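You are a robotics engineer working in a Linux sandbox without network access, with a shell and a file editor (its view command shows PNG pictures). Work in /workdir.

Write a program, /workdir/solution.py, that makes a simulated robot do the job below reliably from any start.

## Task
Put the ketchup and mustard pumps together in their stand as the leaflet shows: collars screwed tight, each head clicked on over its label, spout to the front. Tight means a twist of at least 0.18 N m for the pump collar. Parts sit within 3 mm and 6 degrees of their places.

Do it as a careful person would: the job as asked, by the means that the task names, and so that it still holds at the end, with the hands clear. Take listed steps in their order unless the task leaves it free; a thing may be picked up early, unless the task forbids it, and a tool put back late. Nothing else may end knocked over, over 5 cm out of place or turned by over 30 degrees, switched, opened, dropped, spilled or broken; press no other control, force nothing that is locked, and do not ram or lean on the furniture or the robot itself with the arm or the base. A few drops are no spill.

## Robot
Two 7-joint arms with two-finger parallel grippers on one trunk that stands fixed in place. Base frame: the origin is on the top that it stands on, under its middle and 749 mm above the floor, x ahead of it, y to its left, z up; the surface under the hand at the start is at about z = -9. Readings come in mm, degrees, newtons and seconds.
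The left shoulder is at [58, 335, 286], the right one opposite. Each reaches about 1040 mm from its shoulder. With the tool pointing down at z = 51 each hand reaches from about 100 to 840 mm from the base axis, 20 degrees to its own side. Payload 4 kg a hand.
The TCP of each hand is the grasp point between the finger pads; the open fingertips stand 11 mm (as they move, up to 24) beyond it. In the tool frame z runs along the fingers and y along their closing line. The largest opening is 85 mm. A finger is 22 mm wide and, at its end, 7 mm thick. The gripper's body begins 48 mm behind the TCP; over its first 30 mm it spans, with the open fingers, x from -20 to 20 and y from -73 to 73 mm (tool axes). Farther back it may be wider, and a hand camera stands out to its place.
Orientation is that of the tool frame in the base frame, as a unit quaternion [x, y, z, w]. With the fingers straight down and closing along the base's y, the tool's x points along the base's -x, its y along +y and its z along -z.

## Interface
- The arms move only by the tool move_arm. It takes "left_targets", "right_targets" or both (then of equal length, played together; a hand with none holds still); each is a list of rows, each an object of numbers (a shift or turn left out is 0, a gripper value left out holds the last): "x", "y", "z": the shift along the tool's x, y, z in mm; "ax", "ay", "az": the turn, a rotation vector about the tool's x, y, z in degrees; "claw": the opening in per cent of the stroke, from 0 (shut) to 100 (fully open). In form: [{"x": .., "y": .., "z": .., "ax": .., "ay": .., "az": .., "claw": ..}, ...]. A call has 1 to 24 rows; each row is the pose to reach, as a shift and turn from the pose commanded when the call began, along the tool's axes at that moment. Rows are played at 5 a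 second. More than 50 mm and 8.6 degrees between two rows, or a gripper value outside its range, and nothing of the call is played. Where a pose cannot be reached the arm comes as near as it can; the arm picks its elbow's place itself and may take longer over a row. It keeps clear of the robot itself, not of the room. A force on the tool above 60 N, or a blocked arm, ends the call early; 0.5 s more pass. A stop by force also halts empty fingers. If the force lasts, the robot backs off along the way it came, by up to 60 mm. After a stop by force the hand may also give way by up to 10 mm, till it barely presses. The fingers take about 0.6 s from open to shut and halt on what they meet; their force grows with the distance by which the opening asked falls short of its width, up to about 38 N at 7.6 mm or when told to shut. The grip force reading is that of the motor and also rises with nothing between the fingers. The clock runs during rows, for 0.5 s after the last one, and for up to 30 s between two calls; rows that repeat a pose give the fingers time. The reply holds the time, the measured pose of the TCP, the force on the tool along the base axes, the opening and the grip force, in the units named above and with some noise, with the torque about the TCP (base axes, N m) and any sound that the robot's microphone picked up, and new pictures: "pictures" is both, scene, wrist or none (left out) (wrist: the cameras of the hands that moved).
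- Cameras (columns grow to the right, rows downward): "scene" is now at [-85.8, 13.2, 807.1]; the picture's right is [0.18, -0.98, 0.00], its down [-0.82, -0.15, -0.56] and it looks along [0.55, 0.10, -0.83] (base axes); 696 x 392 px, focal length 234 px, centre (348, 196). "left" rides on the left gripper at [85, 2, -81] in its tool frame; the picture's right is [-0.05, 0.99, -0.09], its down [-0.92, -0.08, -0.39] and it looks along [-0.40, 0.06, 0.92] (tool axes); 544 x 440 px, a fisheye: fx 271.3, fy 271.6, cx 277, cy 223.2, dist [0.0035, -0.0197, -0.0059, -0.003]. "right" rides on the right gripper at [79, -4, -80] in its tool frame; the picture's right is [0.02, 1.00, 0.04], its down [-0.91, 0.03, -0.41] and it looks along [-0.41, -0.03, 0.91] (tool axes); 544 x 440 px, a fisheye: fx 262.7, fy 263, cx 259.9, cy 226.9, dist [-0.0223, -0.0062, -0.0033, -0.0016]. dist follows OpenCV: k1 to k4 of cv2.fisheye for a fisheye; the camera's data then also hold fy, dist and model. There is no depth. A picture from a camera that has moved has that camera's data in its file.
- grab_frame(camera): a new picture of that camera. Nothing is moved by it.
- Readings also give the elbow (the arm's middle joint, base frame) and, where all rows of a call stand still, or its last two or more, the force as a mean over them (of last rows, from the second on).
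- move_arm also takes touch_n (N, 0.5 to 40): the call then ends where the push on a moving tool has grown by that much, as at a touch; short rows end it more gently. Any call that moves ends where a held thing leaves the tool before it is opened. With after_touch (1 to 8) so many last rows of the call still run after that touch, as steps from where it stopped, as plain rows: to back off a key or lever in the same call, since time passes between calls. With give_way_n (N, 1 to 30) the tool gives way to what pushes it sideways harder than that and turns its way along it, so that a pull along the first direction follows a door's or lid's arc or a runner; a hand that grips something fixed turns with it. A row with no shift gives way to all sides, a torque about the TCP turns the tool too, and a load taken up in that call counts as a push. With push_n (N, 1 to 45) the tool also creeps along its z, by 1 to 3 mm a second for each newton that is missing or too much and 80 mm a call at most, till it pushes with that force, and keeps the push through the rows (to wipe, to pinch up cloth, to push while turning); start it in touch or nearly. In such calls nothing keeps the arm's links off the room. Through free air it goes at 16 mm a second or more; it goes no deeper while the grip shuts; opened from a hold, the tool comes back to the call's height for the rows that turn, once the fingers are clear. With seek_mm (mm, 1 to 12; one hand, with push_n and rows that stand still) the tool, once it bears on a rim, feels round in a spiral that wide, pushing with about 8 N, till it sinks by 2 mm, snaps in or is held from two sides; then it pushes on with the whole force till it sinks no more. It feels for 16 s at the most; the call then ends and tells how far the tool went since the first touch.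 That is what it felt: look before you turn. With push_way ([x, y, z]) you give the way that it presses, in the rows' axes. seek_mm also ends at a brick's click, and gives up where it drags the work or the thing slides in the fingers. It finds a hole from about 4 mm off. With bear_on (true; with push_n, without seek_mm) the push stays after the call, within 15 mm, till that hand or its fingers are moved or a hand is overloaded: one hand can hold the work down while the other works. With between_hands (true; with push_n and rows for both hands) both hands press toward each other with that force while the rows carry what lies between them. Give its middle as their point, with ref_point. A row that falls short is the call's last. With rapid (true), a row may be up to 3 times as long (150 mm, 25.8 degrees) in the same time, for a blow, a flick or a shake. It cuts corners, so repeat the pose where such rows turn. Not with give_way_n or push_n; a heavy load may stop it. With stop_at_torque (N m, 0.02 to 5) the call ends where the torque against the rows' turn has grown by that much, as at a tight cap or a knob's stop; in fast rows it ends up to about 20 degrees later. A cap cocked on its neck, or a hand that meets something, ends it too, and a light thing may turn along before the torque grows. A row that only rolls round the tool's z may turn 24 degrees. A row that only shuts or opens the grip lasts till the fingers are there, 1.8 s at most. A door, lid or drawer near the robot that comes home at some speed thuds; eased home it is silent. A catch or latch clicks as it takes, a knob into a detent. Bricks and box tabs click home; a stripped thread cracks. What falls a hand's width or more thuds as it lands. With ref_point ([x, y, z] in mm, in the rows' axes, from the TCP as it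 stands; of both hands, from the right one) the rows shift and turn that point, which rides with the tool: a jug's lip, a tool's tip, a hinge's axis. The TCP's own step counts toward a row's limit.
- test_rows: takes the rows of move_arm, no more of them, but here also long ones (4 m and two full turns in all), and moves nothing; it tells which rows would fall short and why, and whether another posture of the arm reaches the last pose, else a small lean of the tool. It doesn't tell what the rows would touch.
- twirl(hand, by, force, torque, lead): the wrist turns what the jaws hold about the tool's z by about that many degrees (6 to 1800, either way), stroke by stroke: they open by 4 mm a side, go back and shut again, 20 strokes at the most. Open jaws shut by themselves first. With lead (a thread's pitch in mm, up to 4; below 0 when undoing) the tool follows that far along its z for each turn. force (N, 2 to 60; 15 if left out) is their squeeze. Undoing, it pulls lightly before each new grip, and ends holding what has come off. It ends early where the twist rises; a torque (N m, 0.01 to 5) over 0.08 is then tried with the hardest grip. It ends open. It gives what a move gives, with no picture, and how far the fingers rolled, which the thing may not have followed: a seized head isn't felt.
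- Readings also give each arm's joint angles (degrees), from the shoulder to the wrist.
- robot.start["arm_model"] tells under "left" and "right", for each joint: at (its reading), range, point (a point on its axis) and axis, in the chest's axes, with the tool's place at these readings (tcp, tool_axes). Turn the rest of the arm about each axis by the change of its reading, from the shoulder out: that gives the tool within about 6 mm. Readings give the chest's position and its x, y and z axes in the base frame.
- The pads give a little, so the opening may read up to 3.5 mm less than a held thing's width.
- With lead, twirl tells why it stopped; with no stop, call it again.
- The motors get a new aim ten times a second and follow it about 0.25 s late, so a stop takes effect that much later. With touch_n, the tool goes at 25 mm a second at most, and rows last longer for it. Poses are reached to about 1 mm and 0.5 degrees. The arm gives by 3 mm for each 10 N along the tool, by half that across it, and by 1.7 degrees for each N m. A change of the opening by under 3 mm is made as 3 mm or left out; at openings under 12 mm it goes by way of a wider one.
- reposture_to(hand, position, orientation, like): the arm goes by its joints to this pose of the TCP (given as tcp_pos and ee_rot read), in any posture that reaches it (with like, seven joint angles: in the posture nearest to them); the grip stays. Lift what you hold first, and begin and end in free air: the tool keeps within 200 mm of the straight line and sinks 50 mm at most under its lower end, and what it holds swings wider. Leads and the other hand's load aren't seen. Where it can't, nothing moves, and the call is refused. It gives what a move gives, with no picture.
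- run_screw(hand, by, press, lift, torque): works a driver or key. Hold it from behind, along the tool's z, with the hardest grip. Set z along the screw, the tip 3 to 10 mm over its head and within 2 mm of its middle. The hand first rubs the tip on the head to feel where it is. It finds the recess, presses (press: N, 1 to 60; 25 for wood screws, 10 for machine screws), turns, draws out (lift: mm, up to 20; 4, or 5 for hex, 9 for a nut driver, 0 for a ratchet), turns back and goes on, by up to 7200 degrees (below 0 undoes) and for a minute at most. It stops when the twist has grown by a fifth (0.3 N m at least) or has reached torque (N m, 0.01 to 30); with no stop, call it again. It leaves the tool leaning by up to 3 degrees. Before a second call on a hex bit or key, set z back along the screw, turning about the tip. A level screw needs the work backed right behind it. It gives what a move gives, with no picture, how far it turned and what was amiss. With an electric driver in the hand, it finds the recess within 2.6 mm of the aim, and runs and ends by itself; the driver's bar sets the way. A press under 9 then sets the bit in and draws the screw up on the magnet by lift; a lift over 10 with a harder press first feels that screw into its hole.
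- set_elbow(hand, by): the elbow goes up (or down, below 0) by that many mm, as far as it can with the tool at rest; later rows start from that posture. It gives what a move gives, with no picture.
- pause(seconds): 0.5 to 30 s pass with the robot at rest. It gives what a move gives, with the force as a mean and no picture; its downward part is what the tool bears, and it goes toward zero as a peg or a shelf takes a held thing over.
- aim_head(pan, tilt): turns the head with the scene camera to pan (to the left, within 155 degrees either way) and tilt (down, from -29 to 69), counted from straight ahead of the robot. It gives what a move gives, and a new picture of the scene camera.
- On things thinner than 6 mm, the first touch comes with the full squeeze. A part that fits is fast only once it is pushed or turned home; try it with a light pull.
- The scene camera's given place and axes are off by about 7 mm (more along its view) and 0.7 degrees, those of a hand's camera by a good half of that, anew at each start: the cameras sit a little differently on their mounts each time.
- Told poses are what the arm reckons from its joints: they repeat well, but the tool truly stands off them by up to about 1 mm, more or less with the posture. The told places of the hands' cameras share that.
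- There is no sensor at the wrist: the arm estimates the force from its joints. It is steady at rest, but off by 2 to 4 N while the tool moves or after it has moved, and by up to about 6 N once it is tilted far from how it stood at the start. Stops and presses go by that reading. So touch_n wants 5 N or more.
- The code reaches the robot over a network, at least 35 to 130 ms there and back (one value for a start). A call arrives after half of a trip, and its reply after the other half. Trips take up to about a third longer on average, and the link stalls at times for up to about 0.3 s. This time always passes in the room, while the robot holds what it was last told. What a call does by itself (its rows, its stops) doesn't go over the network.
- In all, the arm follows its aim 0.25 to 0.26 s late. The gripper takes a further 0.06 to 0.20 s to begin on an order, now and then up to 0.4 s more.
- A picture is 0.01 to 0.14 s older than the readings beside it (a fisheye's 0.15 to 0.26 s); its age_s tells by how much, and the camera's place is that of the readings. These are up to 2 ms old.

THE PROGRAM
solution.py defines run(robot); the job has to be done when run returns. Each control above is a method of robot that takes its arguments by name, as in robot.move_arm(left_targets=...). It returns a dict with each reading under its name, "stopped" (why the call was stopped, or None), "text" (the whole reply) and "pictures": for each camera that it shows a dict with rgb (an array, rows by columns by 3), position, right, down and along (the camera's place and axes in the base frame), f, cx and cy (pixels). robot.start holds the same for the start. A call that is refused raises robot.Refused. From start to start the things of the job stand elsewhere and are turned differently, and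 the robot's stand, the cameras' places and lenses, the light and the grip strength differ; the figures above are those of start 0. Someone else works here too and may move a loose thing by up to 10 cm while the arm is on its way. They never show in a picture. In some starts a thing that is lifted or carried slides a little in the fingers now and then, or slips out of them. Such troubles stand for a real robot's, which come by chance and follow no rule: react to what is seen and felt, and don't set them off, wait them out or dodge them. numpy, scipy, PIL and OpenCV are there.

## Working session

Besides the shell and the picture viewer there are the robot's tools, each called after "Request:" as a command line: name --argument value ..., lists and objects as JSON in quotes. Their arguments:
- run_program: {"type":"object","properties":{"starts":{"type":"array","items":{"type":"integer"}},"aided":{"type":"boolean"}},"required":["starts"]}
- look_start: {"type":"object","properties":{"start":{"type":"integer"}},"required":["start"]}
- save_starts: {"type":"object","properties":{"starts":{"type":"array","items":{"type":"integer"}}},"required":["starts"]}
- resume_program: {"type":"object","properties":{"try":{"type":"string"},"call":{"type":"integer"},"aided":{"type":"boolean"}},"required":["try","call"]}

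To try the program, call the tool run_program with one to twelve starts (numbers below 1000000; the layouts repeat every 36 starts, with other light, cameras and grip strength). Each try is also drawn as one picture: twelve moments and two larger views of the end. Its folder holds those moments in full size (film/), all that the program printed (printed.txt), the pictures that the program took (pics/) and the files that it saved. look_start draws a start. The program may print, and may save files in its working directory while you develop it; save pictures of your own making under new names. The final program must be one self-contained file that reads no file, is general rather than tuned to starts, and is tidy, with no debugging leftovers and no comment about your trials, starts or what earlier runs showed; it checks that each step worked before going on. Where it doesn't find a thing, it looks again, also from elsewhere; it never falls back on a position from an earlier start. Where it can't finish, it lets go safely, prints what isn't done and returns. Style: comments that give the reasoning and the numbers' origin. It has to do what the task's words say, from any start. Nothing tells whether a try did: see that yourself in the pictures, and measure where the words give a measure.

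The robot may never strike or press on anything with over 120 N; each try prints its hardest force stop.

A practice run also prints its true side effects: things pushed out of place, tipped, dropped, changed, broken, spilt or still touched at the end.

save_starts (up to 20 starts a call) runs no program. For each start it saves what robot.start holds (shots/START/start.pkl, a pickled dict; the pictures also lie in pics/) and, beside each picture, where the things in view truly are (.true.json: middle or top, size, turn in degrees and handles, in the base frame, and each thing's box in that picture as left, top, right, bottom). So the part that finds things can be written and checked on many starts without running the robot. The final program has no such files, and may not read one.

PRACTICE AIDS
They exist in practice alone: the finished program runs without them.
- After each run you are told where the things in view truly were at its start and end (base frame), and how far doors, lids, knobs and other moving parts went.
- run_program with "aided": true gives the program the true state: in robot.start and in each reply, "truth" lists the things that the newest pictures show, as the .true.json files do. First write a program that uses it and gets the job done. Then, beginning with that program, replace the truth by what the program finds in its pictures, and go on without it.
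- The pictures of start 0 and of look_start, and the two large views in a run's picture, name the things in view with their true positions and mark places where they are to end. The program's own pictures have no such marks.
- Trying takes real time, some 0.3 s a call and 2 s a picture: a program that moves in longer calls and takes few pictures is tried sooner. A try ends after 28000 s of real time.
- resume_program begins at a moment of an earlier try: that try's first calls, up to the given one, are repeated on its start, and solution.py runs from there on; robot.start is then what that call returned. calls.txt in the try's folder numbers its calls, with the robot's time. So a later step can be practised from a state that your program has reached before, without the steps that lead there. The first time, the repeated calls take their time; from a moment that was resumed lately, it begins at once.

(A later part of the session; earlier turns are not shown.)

Request:
run_program --starts '[36,37,39,40,43,44,45,47,48,49,50,52]' --aided true

```text
start 36: the program ran to its end; ended at 130 s after 46 calls; force stops 0; side effects: none; picture: runs/010_start36/film.png
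truly, at the start (base frame, mm): sauce jar middle [663.0, -295.0, 44.0], turned -62.0 degrees; pump lid middle [625.0, -213.0, 8.0], turned 126.0 degrees; pump barrel middle [576.0, -136.0, 51.0], turned 50.0 degrees; pump spring middle [668.0, -69.0, 20.0], turned 55.0 degrees; pump plunger middle [711.0, -176.0, 43.0], turned 6.0 degrees; sauce jar middle [197.0, 253.0, 44.0], turned -59.0 degrees; pump lid middle [254.0, 167.0, 8.0], turned -146.0 degrees; pump barrel middle [352.0, 208.0, 55.0], turned 151.0 degrees; pump spring middle [370.0, 97.0, 20.0], turned -87.0 degrees; pump plunger middle [317.0, 261.0, 43.0], turned 44.0 degrees; pump collar middle [782.0, -188.0, 8.0], turned 124.0 degrees; ketchup pump head middle [782.0, -240.0, 13.0], turned 118.0 degrees; pump collar middle [349.0, 294.0, 8.0], turned -40.0 degrees; mustard pump head middle [302.0, 331.0, 13.0], turned 124.0 degrees; sauce pump stand middle [486.0, -24.0, 20.0], turned 133.0 degrees; mustard pump tray middle [284.0, 239.0, 5.0], turned 124.0 degrees
truly, at the end (base frame, mm): sauce jar middle [663.0, -295.0, 44.0], turned -62.0 degrees; pump lid middle [625.0, -213.0, 8.0], turned 126.0 degrees; pump barrel middle [576.0, -136.0, 51.0], turned 50.0 degrees; pump spring middle [668.0, -69.0, 20.0], turned 55.0 degrees; pump plunger middle [711.0, -176.0, 43.0], turned 6.0 degrees; sauce jar middle [197.0, 253.0, 44.0], turned -59.0 degrees; pump lid middle [254.0, 167.0, 8.0], turned -146.0 degrees; pump barrel middle [352.0, 208.0, 55.0], turned 151.0 degrees; pump spring middle [370.0, 97.0, 20.0], turned -87.0 degrees; pump plunger middle [317.0, 261.0, 43.0], turned 44.0 degrees; pump collar middle [782.0, -188.0, 8.0], turned 124.0 degrees; ketchup pump head middle [782.0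, -240.0, 13.0], turned 118.0 degrees; pump collar middle [349.0, 294.0, 8.0], turned -40.0 degrees; mustard pump head middle [302.0, 331.0, 13.0], turned 124.0 degrees; sauce pump leaflet middle [435.0, -430.0, 123.0], turned 116.0 degrees

start 37: the program ran to its end; ended at 141 s after 51 calls; force stops 0; side effects: none; picture: runs/010_start37/film.png
truly, at the start (base frame, mm): sauce jar middle [733.0, -331.0, 50.0], turned 132.0 degrees; pump lid middle [649.0, -268.0, 14.0], turned 122.0 degrees; pump barrel middle [680.0, -12.0, 57.0], turned -133.0 degrees; pump spring middle [656.0, -53.0, 27.0], turned 55.0 degrees; pump plunger middle [739.0, -210.0, 49.0], turned 75.0 degrees; sauce jar middle [215.0, 214.0, 50.0], turned -38.0 degrees; pump lid middle [303.0, 144.0, 14.0], turned -32.0 degrees; pump barrel middle [464.0, 171.0, 57.0], turned 101.0 degrees; pump spring middle [380.0, 105.0, 27.0], turned 44.0 degrees; pump plunger middle [297.0, 255.0, 49.0], turned -20.0 degrees; pump collar middle [757.0, -154.0, 14.0], turned 111.0 degrees; ketchup pump head middle [811.0, -223.0, 19.0], turned 148.0 degrees; pump collar middle [377.0, 280.0, 14.0], turned -11.0 degrees; mustard pump head middle [287.0, 321.0, 19.0], turned 139.0 degrees; sauce pump stand middle [457.0, -41.0, 27.0], turned 134.0 degrees; mustard pump tray middle [295.0, 227.0, 11.0], turned 139.0 degrees
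truly, at the end (base frame, mm): sauce jar middle [733.0, -331.0, 50.0], turned 132.0 degrees; pump lid middle [649.0, -268.0, 14.0], turned 122.0 degrees; pump barrel middle [680.0, -12.0, 57.0], turned -133.0 degrees; pump spring middle [656.0, -53.0, 27.0], turned 55.0 degrees; pump plunger middle [739.0, -210.0, 49.0], turned 75.0 degrees; sauce jar middle [215.0, 214.0, 50.0], turned -38.0 degrees; pump lid middle [303.0, 144.0, 14.0], turned -32.0 degrees; pump barrel middle [464.0, 171.0, 57.0], turned 101.0 degrees; pump spring middle [380.0, 105.0, 27.0], turned 44.0 degrees; pump plunger middle [297.0, 255.0, 49.0], turned -20.0 degrees; pump collar middle [757.0, -154.0, 14.0], turned 111.0 degrees; ketchup pump head middle [811.0, -223.0, 19.0], turned 148.0 degrees; pump collar middle [377.0, 280.0, 14.0], turned -11.0 degrees; mustard pump head middle [287.0, 321.0, 19.0], turned 139.0 degrees; sauce pump leaflet middle [461.0, -387.0, 120.0], turned 122.0 degrees

start 39: the program ran to its end; ended at 127 s after 46 calls; force stops 0; side effects: none; picture: runs/010_start39/film.png
truly, at the start (base frame, mm): sauce jar middle [696.0, -297.0, 45.0], turned -46.0 degrees; pump lid middle [631.0, -230.0, 10.0], turned 119.0 degrees; pump barrel middle [507.0, -211.0, 51.0], turned -124.0 degrees; pump spring middle [521.0, -270.0, 22.0], turned -40.0 degrees; pump plunger middle [719.0, -185.0, 44.0], turned 91.0 degrees; sauce jar middle [177.0, 270.0, 41.0], turned -35.0 degrees; pump lid middle [247.0, 17.0, 10.0], turned 137.0 degrees; pump barrel middle [134.0, 79.0, 55.0], turned -95.0 degrees; pump spring middle [106.0, 189.0, 22.0], turned 161.0 degrees; pump plunger middle [278.0, 121.0, 44.0], turned 108.0 degrees; pump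 collar middle [764.0, -146.0, 10.0], turned 30.0 degrees; ketchup pump head middle [784.0, -208.0, 15.0], turned 139.0 degrees; pump collar middle [332.0, 152.0, 10.0], turned 2.0 degrees; mustard pump head middle [245.0, 181.0, 15.0], turned 140.0 degrees; mustard pump tray middle [254.0, 92.0, 8.0], turned 140.0 degrees; sauce pump stand middle [428.0, -89.0, 22.0], turned 133.0 degrees
truly, at the end (base frame, mm): sauce jar middle [696.0, -297.0, 45.0], turned -46.0 degrees; pump lid middle [631.0, -230.0, 10.0], turned 119.0 degrees; pump barrel middle [507.0, -211.0, 51.0], turned -124.0 degrees; pump spring middle [521.0, -270.0, 22.0], turned -40.0 degrees; pump plunger middle [719.0, -185.0, 44.0], turned 91.0 degrees; sauce jar middle [177.0, 270.0, 41.0], turned -35.0 degrees; pump lid middle [247.0, 17.0, 10.0], turned 137.0 degrees; pump barrel middle [134.0, 79.0, 55.0], turned -95.0 degrees; pump spring middle [106.0, 189.0, 22.0], turned 161.0 degrees; pump plunger middle [278.0, 121.0, 44.0], turned 108.0 degrees; pump collar middle [764.0, -146.0, 10.0], turned 30.0 degrees; ketchup pump head middle [784.0, -208.0, 15.0], turned 139.0 degrees; pump collar middle [332.0, 152.0, 10.0], turned 2.0 degrees; mustard pump head middle [245.0, 181.0, 15.0], turned 140.0 degrees; sauce pump leaflet middle [463.0, -540.0, 120.0], turned 123.0 degrees

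start 40: the program ran to its end; ended at 157 s after 71 calls; force stops 0; side effects: none; picture: runs/010_start40/film.png
truly, at the start (base frame, mm): sauce jar middle [486.0, -229.0, 42.0], turned 118.0 degrees; pump lid middle [430.0, -130.0, 7.0], turned 117.0 degrees; pump barrel middle [472.0, 17.0, 48.0], turned -124.0 degrees; pump spring middle [381.0, 14.0, 19.0], turned 122.0 degrees; pump plunger middle [521.0, -110.0, 41.0], turned -166.0 degrees; sauce jar middle [474.0, 483.0, 42.0], turned -92.0 degrees; pump lid middle [471.0, 408.0, 7.0], turned -91.0 degrees; pump barrel middle [499.0, 604.0, 48.0], turned -99.0 degrees; pump spring middle [651.0, 307.0, 19.0], turned -61.0 degrees; pump plunger middle [572.0, 448.0, 41.0], turned 47.0 degrees; pump collar middle [593.0, -88.0, 7.0], turned -51.0 degrees; ketchup pump head middle [588.0, -238.0, 6.0], turned 161.0 degrees; pump collar middle [639.0, 461.0, 7.0], turned -20.0 degrees; mustard pump head middle [598.0, 511.0, 12.0], turned 89.0 degrees; sauce pump leaflet middle [184.0, -29.0, 119.0], turned 85.0 degrees; ketchup pump tray middle [506.0, -150.0, 5.0], turned 117.0 degrees
truly, at the end (base frame, mm): sauce jar middle [486.0, -229.0, 42.0], turned 118.0 degrees; pump lid middle [430.0, -130.0, 7.0], turned 117.0 degrees; pump barrel middle [472.0, 17.0, 48.0], turned -124.0 degrees; pump spring middle [381.0, 14.0, 19.0], turned 122.0 degrees; pump plunger middle [521.0, -110.0, 41.0], turned -166.0 degrees; sauce jar middle [474.0, 483.0, 42.0], turned -92.0 degrees; pump lid middle [471.0, 408.0, 7.0], turned -91.0 degrees; pump barrel middle [499.0, 604.0, 48.0], turned -99.0 degrees; pump spring middle [651.0, 307.0, 19.0], turned -61.0 degrees; pump plunger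 middle [572.0, 448.0, 41.0], turned 47.0 degrees; pump collar middle [593.0, -88.0, 7.0], turned -51.0 degrees; ketchup pump head middle [588.0, -238.0, 6.0], turned 161.0 degrees; pump collar middle [639.0, 461.0, 7.0], turned -20.0 degrees; mustard pump head middle [598.0, 511.0, 12.0], turned 89.0 degrees; mustard pump tray middle [534.0, 449.0, 5.0], turned 89.0 degrees

start 43: the program ran to its end; ended at 130 s after 46 calls; force stops 0; side effects: none; picture: runs/010_start43/film.png
truly, at the start (base frame, mm): sauce jar middle [650.0, -267.0, 44.0], turned -54.0 degrees; pump lid middle [605.0, -199.0, 10.0], turned -42.0 degrees; pump barrel middle [656.0, -124.0, 54.0], turned -24.0 degrees; pump spring middle [697.0, -192.0, 26.0], turned 91.0 degrees; pump plunger middle [670.0, -87.0, 43.0], turned 28.0 degrees; sauce jar middle [197.0, 148.0, 44.0], turned -46.0 degrees; pump lid middle [363.0, 54.0, 6.0], turned -38.0 degrees; pump barrel middle [242.0, 56.0, 54.0], turned 17.0 degrees; pump spring middle [213.0, 324.0, 22.0], turned -35.0 degrees; pump plunger middle [313.0, 186.0, 43.0], turned -78.0 degrees; pump collar middle [749.0, -134.0, 10.0], turned -109.0 degrees; ketchup pump head middle [841.0, -281.0, 7.0], turned -9.0 degrees; pump collar middle [306.0, 235.0, 10.0], turned -22.0 degrees; mustard pump head middle [263.0, 254.0, 15.0], turned 136.0 degrees; sauce pump leaflet middle [430.0, -484.0, 118.0], turned 130.0 degrees; sauce pump stand middle [444.0, -65.0, 22.0], turned 139.0 degrees
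truly, at the end (base frame, mm): sauce jar middle [650.0, -267.0, 44.0], turned -54.0 degrees; pump lid middle [605.0, -199.0, 10.0], turned -42.0 degrees; pump barrel middle [656.0, -124.0, 54.0], turned -24.0 degrees; pump spring middle [697.0, -192.0, 26.0], turned 91.0 degrees; pump plunger middle [670.0, -87.0, 43.0], turned 28.0 degrees; sauce jar middle [197.0, 148.0, 44.0], turned -46.0 degrees; pump lid middle [363.0, 54.0, 6.0], turned -38.0 degrees; pump barrel middle [242.0, 56.0, 54.0], turned 17.0 degrees; pump spring middle [213.0, 324.0, 22.0], turned -35.0 degrees; pump plunger middle [313.0, 186.0, 43.0], turned -78.0 degrees; pump collar middle [749.0, -134.0, 10.0], turned -109.0 degrees; ketchup pump head middle [841.0, -281.0, 7.0], turned -9.0 degrees; pump collar middle [306.0, 235.0, 10.0], turned -22.0 degrees; mustard pump head middle [263.0, 254.0, 15.0], turned 136.0 degrees; sauce pump leaflet middle [430.0, -484.0, 118.0], turned 130.0 degrees

start 44: the program ran to its end; ended at 132 s after 46 calls; force stops 0; side effects: none; picture: runs/010_start44/film.png
truly, at the start (base frame, mm): sauce jar middle [712.0, -311.0, 45.0], turned 134.0 degrees; pump lid middle [632.0, -94.0, 6.0], turned 133.0 degrees; pump barrel middle [610.0, -229.0, 55.0], turned -141.0 degrees; pump spring middle [328.0, 198.0, 26.0], turned 175.0 degrees; pump plunger middle [764.0, -217.0, 44.0], turned 155.0 degrees; sauce jar middle [146.0, 258.0, 41.0], turned -61.0 degrees; pump lid middle [278.0, 107.0, 10.0], turned -109.0 degrees; pump barrel middle [305.0, 336.0, 51.0], turned -133.0 degrees; pump spring middle [380.0, 335.0, 22.0], turned -9.0 degrees; pump plunger middle [707.0, -239.0, 44.0], turned 153.0 degrees; pump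 collar middle [782.0, -170.0, 9.0], turned 95.0 degrees; ketchup pump head middle [824.0, -252.0, 14.0], turned 129.0 degrees; pump collar middle [371.0, 229.0, 9.0], turned 44.0 degrees; mustard pump head middle [306.0, 264.0, 14.0], turned 130.0 degrees; sauce pump leaflet middle [423.0, -477.0, 123.0], turned 130.0 degrees; sauce pump stand middle [460.0, -43.0, 22.0], turned 133.0 degrees
truly, at the end (base frame, mm): sauce jar middle [712.0, -311.0, 45.0], turned 134.0 degrees; pump lid middle [632.0, -94.0, 6.0], turned 133.0 degrees; pump barrel middle [610.0, -229.0, 55.0], turned -141.0 degrees; pump spring middle [328.0, 198.0, 26.0], turned 175.0 degrees; pump plunger middle [764.0, -217.0, 44.0], turned 155.0 degrees; sauce jar middle [146.0, 258.0, 41.0], turned -61.0 degrees; pump lid middle [278.0, 107.0, 10.0], turned -109.0 degrees; pump barrel middle [305.0, 336.0, 51.0], turned -133.0 degrees; pump spring middle [380.0, 335.0, 22.0], turned -9.0 degrees; pump plunger middle [707.0, -239.0, 44.0], turned 153.0 degrees; pump collar middle [782.0, -170.0, 9.0], turned 95.0 degrees; ketchup pump head middle [824.0, -252.0, 14.0], turned 129.0 degrees; pump collar middle [371.0, 229.0, 9.0], turned 44.0 degrees; mustard pump head middle [306.0, 264.0, 14.0], turned 130.0 degrees; sauce pump leaflet middle [423.0, -477.0, 123.0], turned 130.0 degrees

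start 45: the program ran to its end; ended at 157 s after 71 calls; force stops 0; side effects: none; picture: runs/010_start45/film.png
truly, at the start (base frame, mm): sauce jar middle [481.0, -181.0, 44.0], turned -103.0 degrees; pump lid middle [480.0, -75.0, 9.0], turned 54.0 degrees; pump barrel middle [652.0, 38.0, 50.0], turned -43.0 degrees; pump spring middle [588.0, -92.0, 25.0], turned 42.0 degrees; pump plunger middle [560.0, -149.0, 43.0], turned -178.0 degrees; sauce jar middle [464.0, 503.0, 44.0], turned 90.0 degrees; pump lid middle [481.0, 405.0, 9.0], turned -92.0 degrees; pump barrel middle [528.0, 592.0, 50.0], turned 167.0 degrees; pump spring middle [569.0, 441.0, 25.0], turned 83.0 degrees; pump plunger middle [592.0, 413.0, 43.0], turned -108.0 degrees; pump collar middle [614.0, -153.0, 9.0], turned 179.0 degrees; ketchup pump head middle [555.0, -244.0, 9.0], turned -31.0 degrees; pump collar middle [627.0, 453.0, 9.0], turned -23.0 degrees; mustard pump head middle [594.0, 505.0, 14.0], turned 91.0 degrees; sauce pump leaflet middle [177.0, -40.0, 124.0], turned 94.0 degrees; ketchup pump tray middle [532.0, -126.0, 7.0], turned 85.0 degrees
truly, at the end (base frame, mm): sauce jar middle [481.0, -181.0, 44.0], turned -103.0 degrees; pump lid middle [480.0, -75.0, 9.0], turned 54.0 degrees; pump barrel middle [652.0, 38.0, 50.0], turned -43.0 degrees; pump spring middle [588.0, -92.0, 25.0], turned 42.0 degrees; pump plunger middle [560.0, -149.0, 43.0], turned -178.0 degrees; sauce jar middle [464.0, 503.0, 44.0], turned 90.0 degrees; pump lid middle [481.0, 405.0, 9.0], turned -92.0 degrees; pump barrel middle [528.0, 592.0, 50.0], turned 167.0 degrees; pump spring middle [569.0, 441.0, 25.0], turned 83.0 degrees; pump plunger middle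 [592.0, 413.0, 43.0], turned -108.0 degrees; pump collar middle [614.0, -153.0, 9.0], turned 179.0 degrees; ketchup pump head middle [555.0, -244.0, 9.0], turned -31.0 degrees; pump collar middle [627.0, 453.0, 9.0], turned -23.0 degrees; mustard pump head middle [594.0, 505.0, 14.0], turned 91.0 degrees; mustard pump tray middle [532.0, 441.0, 7.0], turned 91.0 degrees

start 47: the program ran to its end; ended at 144 s after 56 calls; force stops 0; side effects: none; picture: runs/010_start47/film.png
truly, at the start (base frame, mm): sauce jar middle [606.0, -338.0, 49.0], turned -50.0 degrees; pump lid middle [542.0, -263.0, 15.0], turned -10.0 degrees; pump barrel middle [598.0, -466.0, 56.0], turned 45.0 degrees; pump spring middle [611.0, -84.0, 27.0], turned -129.0 degrees; pump plunger middle [645.0, -231.0, 49.0], turned 114.0 degrees; sauce jar middle [192.0, 177.0, 49.0], turned -43.0 degrees; pump lid middle [330.0, 67.0, 11.0], turned -52.0 degrees; pump barrel middle [221.0, 102.0, 60.0], turned -161.0 degrees; pump spring middle [287.0, 185.0, 31.0], turned -142.0 degrees; pump plunger middle [266.0, 277.0, 49.0], turned -148.0 degrees; pump collar middle [673.0, -183.0, 15.0], turned 127.0 degrees; ketchup pump head middle [706.0, -263.0, 20.0], turned 130.0 degrees; pump collar middle [322.0, 269.0, 15.0], turned -154.0 degrees; mustard pump head middle [189.0, 322.0, 12.0], turned -67.0 degrees; sauce pump stand middle [406.0, -68.0, 27.0], turned 123.0 degrees; mustard pump tray middle [256.0, 184.0, 12.0], turned 127.0 degrees
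truly, at the end (base frame, mm): sauce jar middle [606.0, -338.0, 49.0], turned -50.0 degrees; pump lid middle [542.0, -263.0, 15.0], turned -10.0 degrees; pump barrel middle [598.0, -466.0, 56.0], turned 45.0 degrees; pump spring middle [611.0, -84.0, 27.0], turned -129.0 degrees; pump plunger middle [645.0, -231.0, 49.0], turned 114.0 degrees; sauce jar middle [192.0, 177.0, 49.0], turned -43.0 degrees; pump lid middle [330.0, 67.0, 11.0], turned -52.0 degrees; pump barrel middle [221.0, 102.0, 60.0], turned -161.0 degrees; pump spring middle [287.0, 185.0, 31.0], turned -142.0 degrees; pump plunger middle [266.0, 277.0, 49.0], turned -148.0 degrees; pump collar middle [673.0, -183.0, 15.0], turned 127.0 degrees; ketchup pump head middle [706.0, -263.0, 20.0], turned 130.0 degrees; pump collar middle [322.0, 269.0, 15.0], turned -154.0 degrees; mustard pump head middle [189.0, 322.0, 12.0], turned -67.0 degrees; sauce pump leaflet middle [414.0, -491.0, 131.0], turned 130.0 degrees

start 48: the program ran to its end; ended at 125 s after 46 calls; force stops 0; side effects: none; picture: runs/010_start48/film.png
truly, at the start (base frame, mm): sauce jar middle [660.0, -321.0, 46.0], turned -34.0 degrees; pump lid middle [471.0, -186.0, 5.0], turned 135.0 degrees; pump barrel middle [539.0, -113.0, 53.0], turned 121.0 degrees; pump spring middle [641.0, -5.0, 22.0], turned -69.0 degrees; pump plunger middle [679.0, -186.0, 45.0], turned -110.0 degrees; sauce jar middle [165.0, 158.0, 46.0], turned 124.0 degrees; pump lid middle [260.0, 121.0, 9.0], turned 135.0 degrees; pump barrel middle [377.0, 170.0, 53.0], turned 169.0 degrees; pump spring middle [367.0, 258.0, 26.0], turned 117.0 degrees; pump plunger middle [260.0, 227.0, 45.0], turned -107.0 degrees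; pump collar middle [717.0, -141.0, 9.0], turned -139.0 degrees; ketchup pump head middle [767.0, -224.0, 14.0], turned 142.0 degrees; pump collar middle [314.0, 280.0, 9.0], turned -102.0 degrees; mustard pump head middle [216.0, 285.0, 14.0], turned 149.0 degrees; sauce pump stand middle [407.0, -37.0, 22.0], turned 136.0 degrees; ketchup pump tray middle [673.0, -236.0, 7.0], turned 142.0 degrees
truly, at the end (base frame, mm): sauce jar middle [660.0, -321.0, 46.0], turned -34.0 degrees; pump lid middle [471.0, -186.0, 5.0], turned 135.0 degrees; pump barrel middle [539.0, -113.0, 53.0], turned 121.0 degrees; pump spring middle [641.0, -5.0, 22.0], turned -69.0 degrees; pump plunger middle [679.0, -186.0, 45.0], turned -110.0 degrees; sauce jar middle [165.0, 158.0, 46.0], turned 124.0 degrees; pump lid middle [260.0, 121.0, 9.0], turned 135.0 degrees; pump barrel middle [377.0, 170.0, 53.0], turned 169.0 degrees; pump spring middle [367.0, 258.0, 26.0], turned 117.0 degrees; pump plunger middle [260.0, 227.0, 45.0], turned -107.0 degrees; pump collar middle [717.0, -141.0, 9.0], turned -139.0 degrees; ketchup pump head middle [767.0, -224.0, 14.0], turned 142.0 degrees; pump collar middle [314.0, 280.0, 9.0], turned -102.0 degrees; mustard pump head middle [216.0, 285.0, 14.0], turned 149.0 degrees; sauce pump leaflet middle [424.0, -486.0, 117.0], turned 129.0 degrees

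start 49: the program ran to its end; ended at 161 s after 65 calls; force stops 0; side effects: sp head1 is still touched; picture: runs/010_start49/film.png
truly, at the start (base frame, mm): sauce jar middle [477.0, -300.0, 45.0], turned 93.0 degrees; pump lid middle [486.0, -199.0, 9.0], turned 80.0 degrees; pump barrel middle [502.0, -406.0, 52.0], turned -178.0 degrees; pump spring middle [525.0, -102.0, 22.0], turned 56.0 degrees; pump plunger middle [587.0, -268.0, 45.0], turned 99.0 degrees; sauce jar middle [487.0, 365.0, 45.0], turned 80.0 degrees; pump lid middle [490.0, 268.0, 9.0], turned -102.0 degrees; pump barrel middle [658.0, 456.0, 52.0], turned 163.0 degrees; pump spring middle [521.0, 165.0, 22.0], turned -4.0 degrees; pump plunger middle [591.0, 314.0, 45.0], turned -128.0 degrees; pump collar middle [659.0, -113.0, 5.0], turned 128.0 degrees; ketchup pump head middle [606.0, -337.0, 14.0], turned 84.0 degrees; pump collar middle [648.0, 293.0, 9.0], turned -153.0 degrees; mustard pump head middle [622.0, 378.0, 14.0], turned 86.0 degrees; mustard pump tray middle [552.0, 317.0, 7.0], turned 86.0 degrees; sauce pump stand middle [497.0, 28.0, 22.0], turned 91.0 degrees
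truly, at the end (base frame, mm): sauce jar middle [477.0, -300.0, 45.0], turned 93.0 degrees; pump lid middle [486.0, -199.0, 9.0], turned 80.0 degrees; pump barrel middle [502.0, -406.0, 52.0], turned -178.0 degrees; pump spring middle [525.0, -102.0, 22.0], turned 56.0 degrees; pump plunger middle [587.0, -268.0, 45.0], turned 99.0 degrees; sauce jar middle [487.0, 365.0, 45.0], turned 80.0 degrees; pump lid middle [490.0, 268.0, 9.0], turned -101.0 degrees; pump barrel middle [658.0, 456.0, 52.0], turned 163.0 degrees; pump spring middle [521.0, 165.0, 22.0], turned -4.0 degrees; pump plunger middle [591.0, 314.0, 45.0], turned -128.0 degrees; pump collar middle [659.0, -113.0, 5.0], turned 128.0 degrees; ketchup pump head middle [606.0, -337.0, 14.0], turned 84.0 degrees; pump collar middle [648.0, 293.0, 9.0], turned -153.0 degrees; mustard pump head middle [449.0, 128.0, 278.0], turned -179.0 degrees; sauce pump stand middle [497.0, 28.0, 22.0], turned 91.0 degrees; sauce pump leaflet middle [266.0, -316.0, 122.0], turned 86.0 degrees

start 50: the program ran to its end; ended at 116 s after 41 calls; force stops 0; side effects: none; picture: runs/010_start50/film.png
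truly, at the start (base frame, mm): sauce jar middle [688.0, -268.0, 40.0], turned -35.0 degrees; pump lid middle [566.0, -128.0, 2.0], turned 133.0 degrees; pump barrel middle [760.0, -327.0, 47.0], turned 126.0 degrees; pump spring middle [688.0, -88.0, 22.0], turned 117.0 degrees; pump plunger middle [705.0, -152.0, 39.0], turned -150.0 degrees; sauce jar middle [227.0, 206.0, 40.0], turned -40.0 degrees; pump lid middle [298.0, 156.0, 6.0], turned -25.0 degrees; pump barrel middle [484.0, 190.0, 47.0], turned 161.0 degrees; pump spring middle [285.0, 405.0, 18.0], turned 50.0 degrees; pump plunger middle [333.0, 246.0, 39.0], turned -64.0 degrees; pump collar middle [763.0, -131.0, 6.0], turned 114.0 degrees; ketchup pump head middle [789.0, -189.0, 11.0], turned 136.0 degrees; pump collar middle [365.0, 304.0, 6.0], turned 60.0 degrees; mustard pump head middle [300.0, 305.0, 11.0], turned 140.0 degrees; sauce pump leaflet middle [432.0, -441.0, 123.0], turned 142.0 degrees; mustard pump tray middle [309.0, 217.0, 4.0], turned 140.0 degrees
truly, at the end (base frame, mm): sauce jar middle [688.0, -268.0, 40.0], turned -35.0 degrees; pump lid middle [566.0, -128.0, 2.0], turned 133.0 degrees; pump barrel middle [760.0, -327.0, 47.0], turned 126.0 degrees; pump spring middle [688.0, -88.0, 22.0], turned 117.0 degrees; pump plunger middle [705.0, -152.0, 39.0], turned -150.0 degrees; sauce jar middle [227.0, 206.0, 40.0], turned -40.0 degrees; pump lid middle [298.0, 156.0, 6.0], turned -25.0 degrees; pump barrel middle [484.0, 190.0, 47.0], turned 161.0 degrees; pump spring middle [285.0, 405.0, 18.0], turned 50.0 degrees; pump plunger middle [333.0, 246.0, 39.0], turned -64.0 degrees; pump collar middle [763.0, -131.0, 6.0], turned 114.0 degrees; ketchup pump head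 middle [789.0, -189.0, 11.0], turned 136.0 degrees; pump collar middle [365.0, 304.0, 6.0], turned 60.0 degrees; mustard pump head middle [300.0, 305.0, 11.0], turned 140.0 degrees; sauce pump leaflet middle [432.0, -441.0, 123.0], turned 142.0 degrees

start 52: the program ran to its end; ended at 131 s after 46 calls; force stops 0; side effects: none; picture: runs/010_start52/film.png
truly, at the start (base frame, mm): sauce jar middle [809.0, -232.0, 42.0], turned 146.0 degrees; pump lid middle [603.0, -208.0, 11.0], turned -126.0 degrees; pump barrel middle [571.0, -116.0, 52.0], turned -119.0 degrees; pump spring middle [706.0, -168.0, 26.0], turned -29.0 degrees; pump plunger middle [744.0, -235.0, 45.0], turned 160.0 degrees; sauce jar middle [147.0, 174.0, 46.0], turned 142.0 degrees; pump lid middle [216.0, 124.0, 10.0], turned 134.0 degrees; pump barrel middle [131.0, 256.0, 52.0], turned -21.0 degrees; pump spring middle [245.0, -32.0, 23.0], turned 50.0 degrees; pump plunger middle [233.0, 235.0, 45.0], turned -74.0 degrees; pump collar middle [730.0, -90.0, 10.0], turned -18.0 degrees; ketchup pump head middle [773.0, -161.0, 15.0], turned 145.0 degrees; pump collar middle [400.0, 155.0, 6.0], turned 44.0 degrees; mustard pump head middle [219.0, 277.0, 15.0], turned 139.0 degrees; sauce pump leaflet middle [492.0, -503.0, 118.0], turned 149.0 degrees; mustard pump tray middle [226.0, 186.0, 8.0], turned 139.0 degrees
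truly, at the end (base frame, mm): sauce jar middle [809.0, -232.0, 42.0], turned 146.0 degrees; pump lid middle [603.0, -208.0, 11.0], turned -126.0 degrees; pump barrel middle [571.0, -116.0, 52.0], turned -119.0 degrees; pump spring middle [706.0, -168.0, 26.0], turned -29.0 degrees; pump plunger middle [744.0, -235.0, 45.0], turned 160.0 degrees; sauce jar middle [147.0, 174.0, 46.0], turned 142.0 degrees; pump lid middle [216.0, 124.0, 10.0], turned 134.0 degrees; pump barrel middle [131.0, 256.0, 52.0], turned -21.0 degrees; pump spring middle [245.0, -32.0, 23.0], turned 50.0 degrees; pump plunger middle [233.0, 235.0, 45.0], turned -74.0 degrees; pump collar middle [730.0, -90.0, 10.0], turned -18.0 degrees; ketchup pump head middle [773.0, -161.0, 15.0], turned 145.0 degrees; pump collar middle [400.0, 155.0, 6.0], turned 44.0 degrees; mustard pump head middle [219.0, 277.0, 15.0], turned 139.0 degrees; sauce pump leaflet middle [492.0, -503.0, 118.0], turned 149.0 degrees
```

```bash
cd /workdir; ls -ltr runs/*/survey.pkl | awk '{print $8,$9}' | tr '\n' ' '
```

```text
08:30 runs/009_start6/survey.pkl 08:30 runs/009_start2/survey.pkl 08:30 runs/009_start5/survey.pkl 08:37 runs/010_start52/survey.pkl 08:37 runs/010_start47/survey.pkl 08:37 runs/010_start45/survey.pkl 08:37 runs/010_start40/survey.pkl 08:37 runs/010_start50/survey.pkl 08:38 runs/010_start44/survey.pkl 08:38 runs/010_start39/survey.pkl 08:38 runs/010_start49/survey.pkl 08:38 runs/010_start36/survey.pkl 08:38 runs/010_start48/survey.pkl 08:39 runs/010_start43/survey.pkl 08:39 runs/010_start37/survey.pkl 
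```

```bash
cd /workdir && ls -R src dev tools && ls runs
```

```text
dev:
survey0.py

src:
00_head.py
05_hand.py
10_view.py
15_calib.py
50_arm.py

tools:
build.sh
cam0.py
data.py
lib0.py
mont.py
pr.sh
tab.py
002_start1
003_start1
004_start1
006_start1
007_start13
008_start13
009_start2
009_start5
009_start6
010_start36
010_start37
010_start39
010_start40
010_start43
010_start44
010_start45
010_start47
010_start48
010_start49
010_start50
010_start52
```

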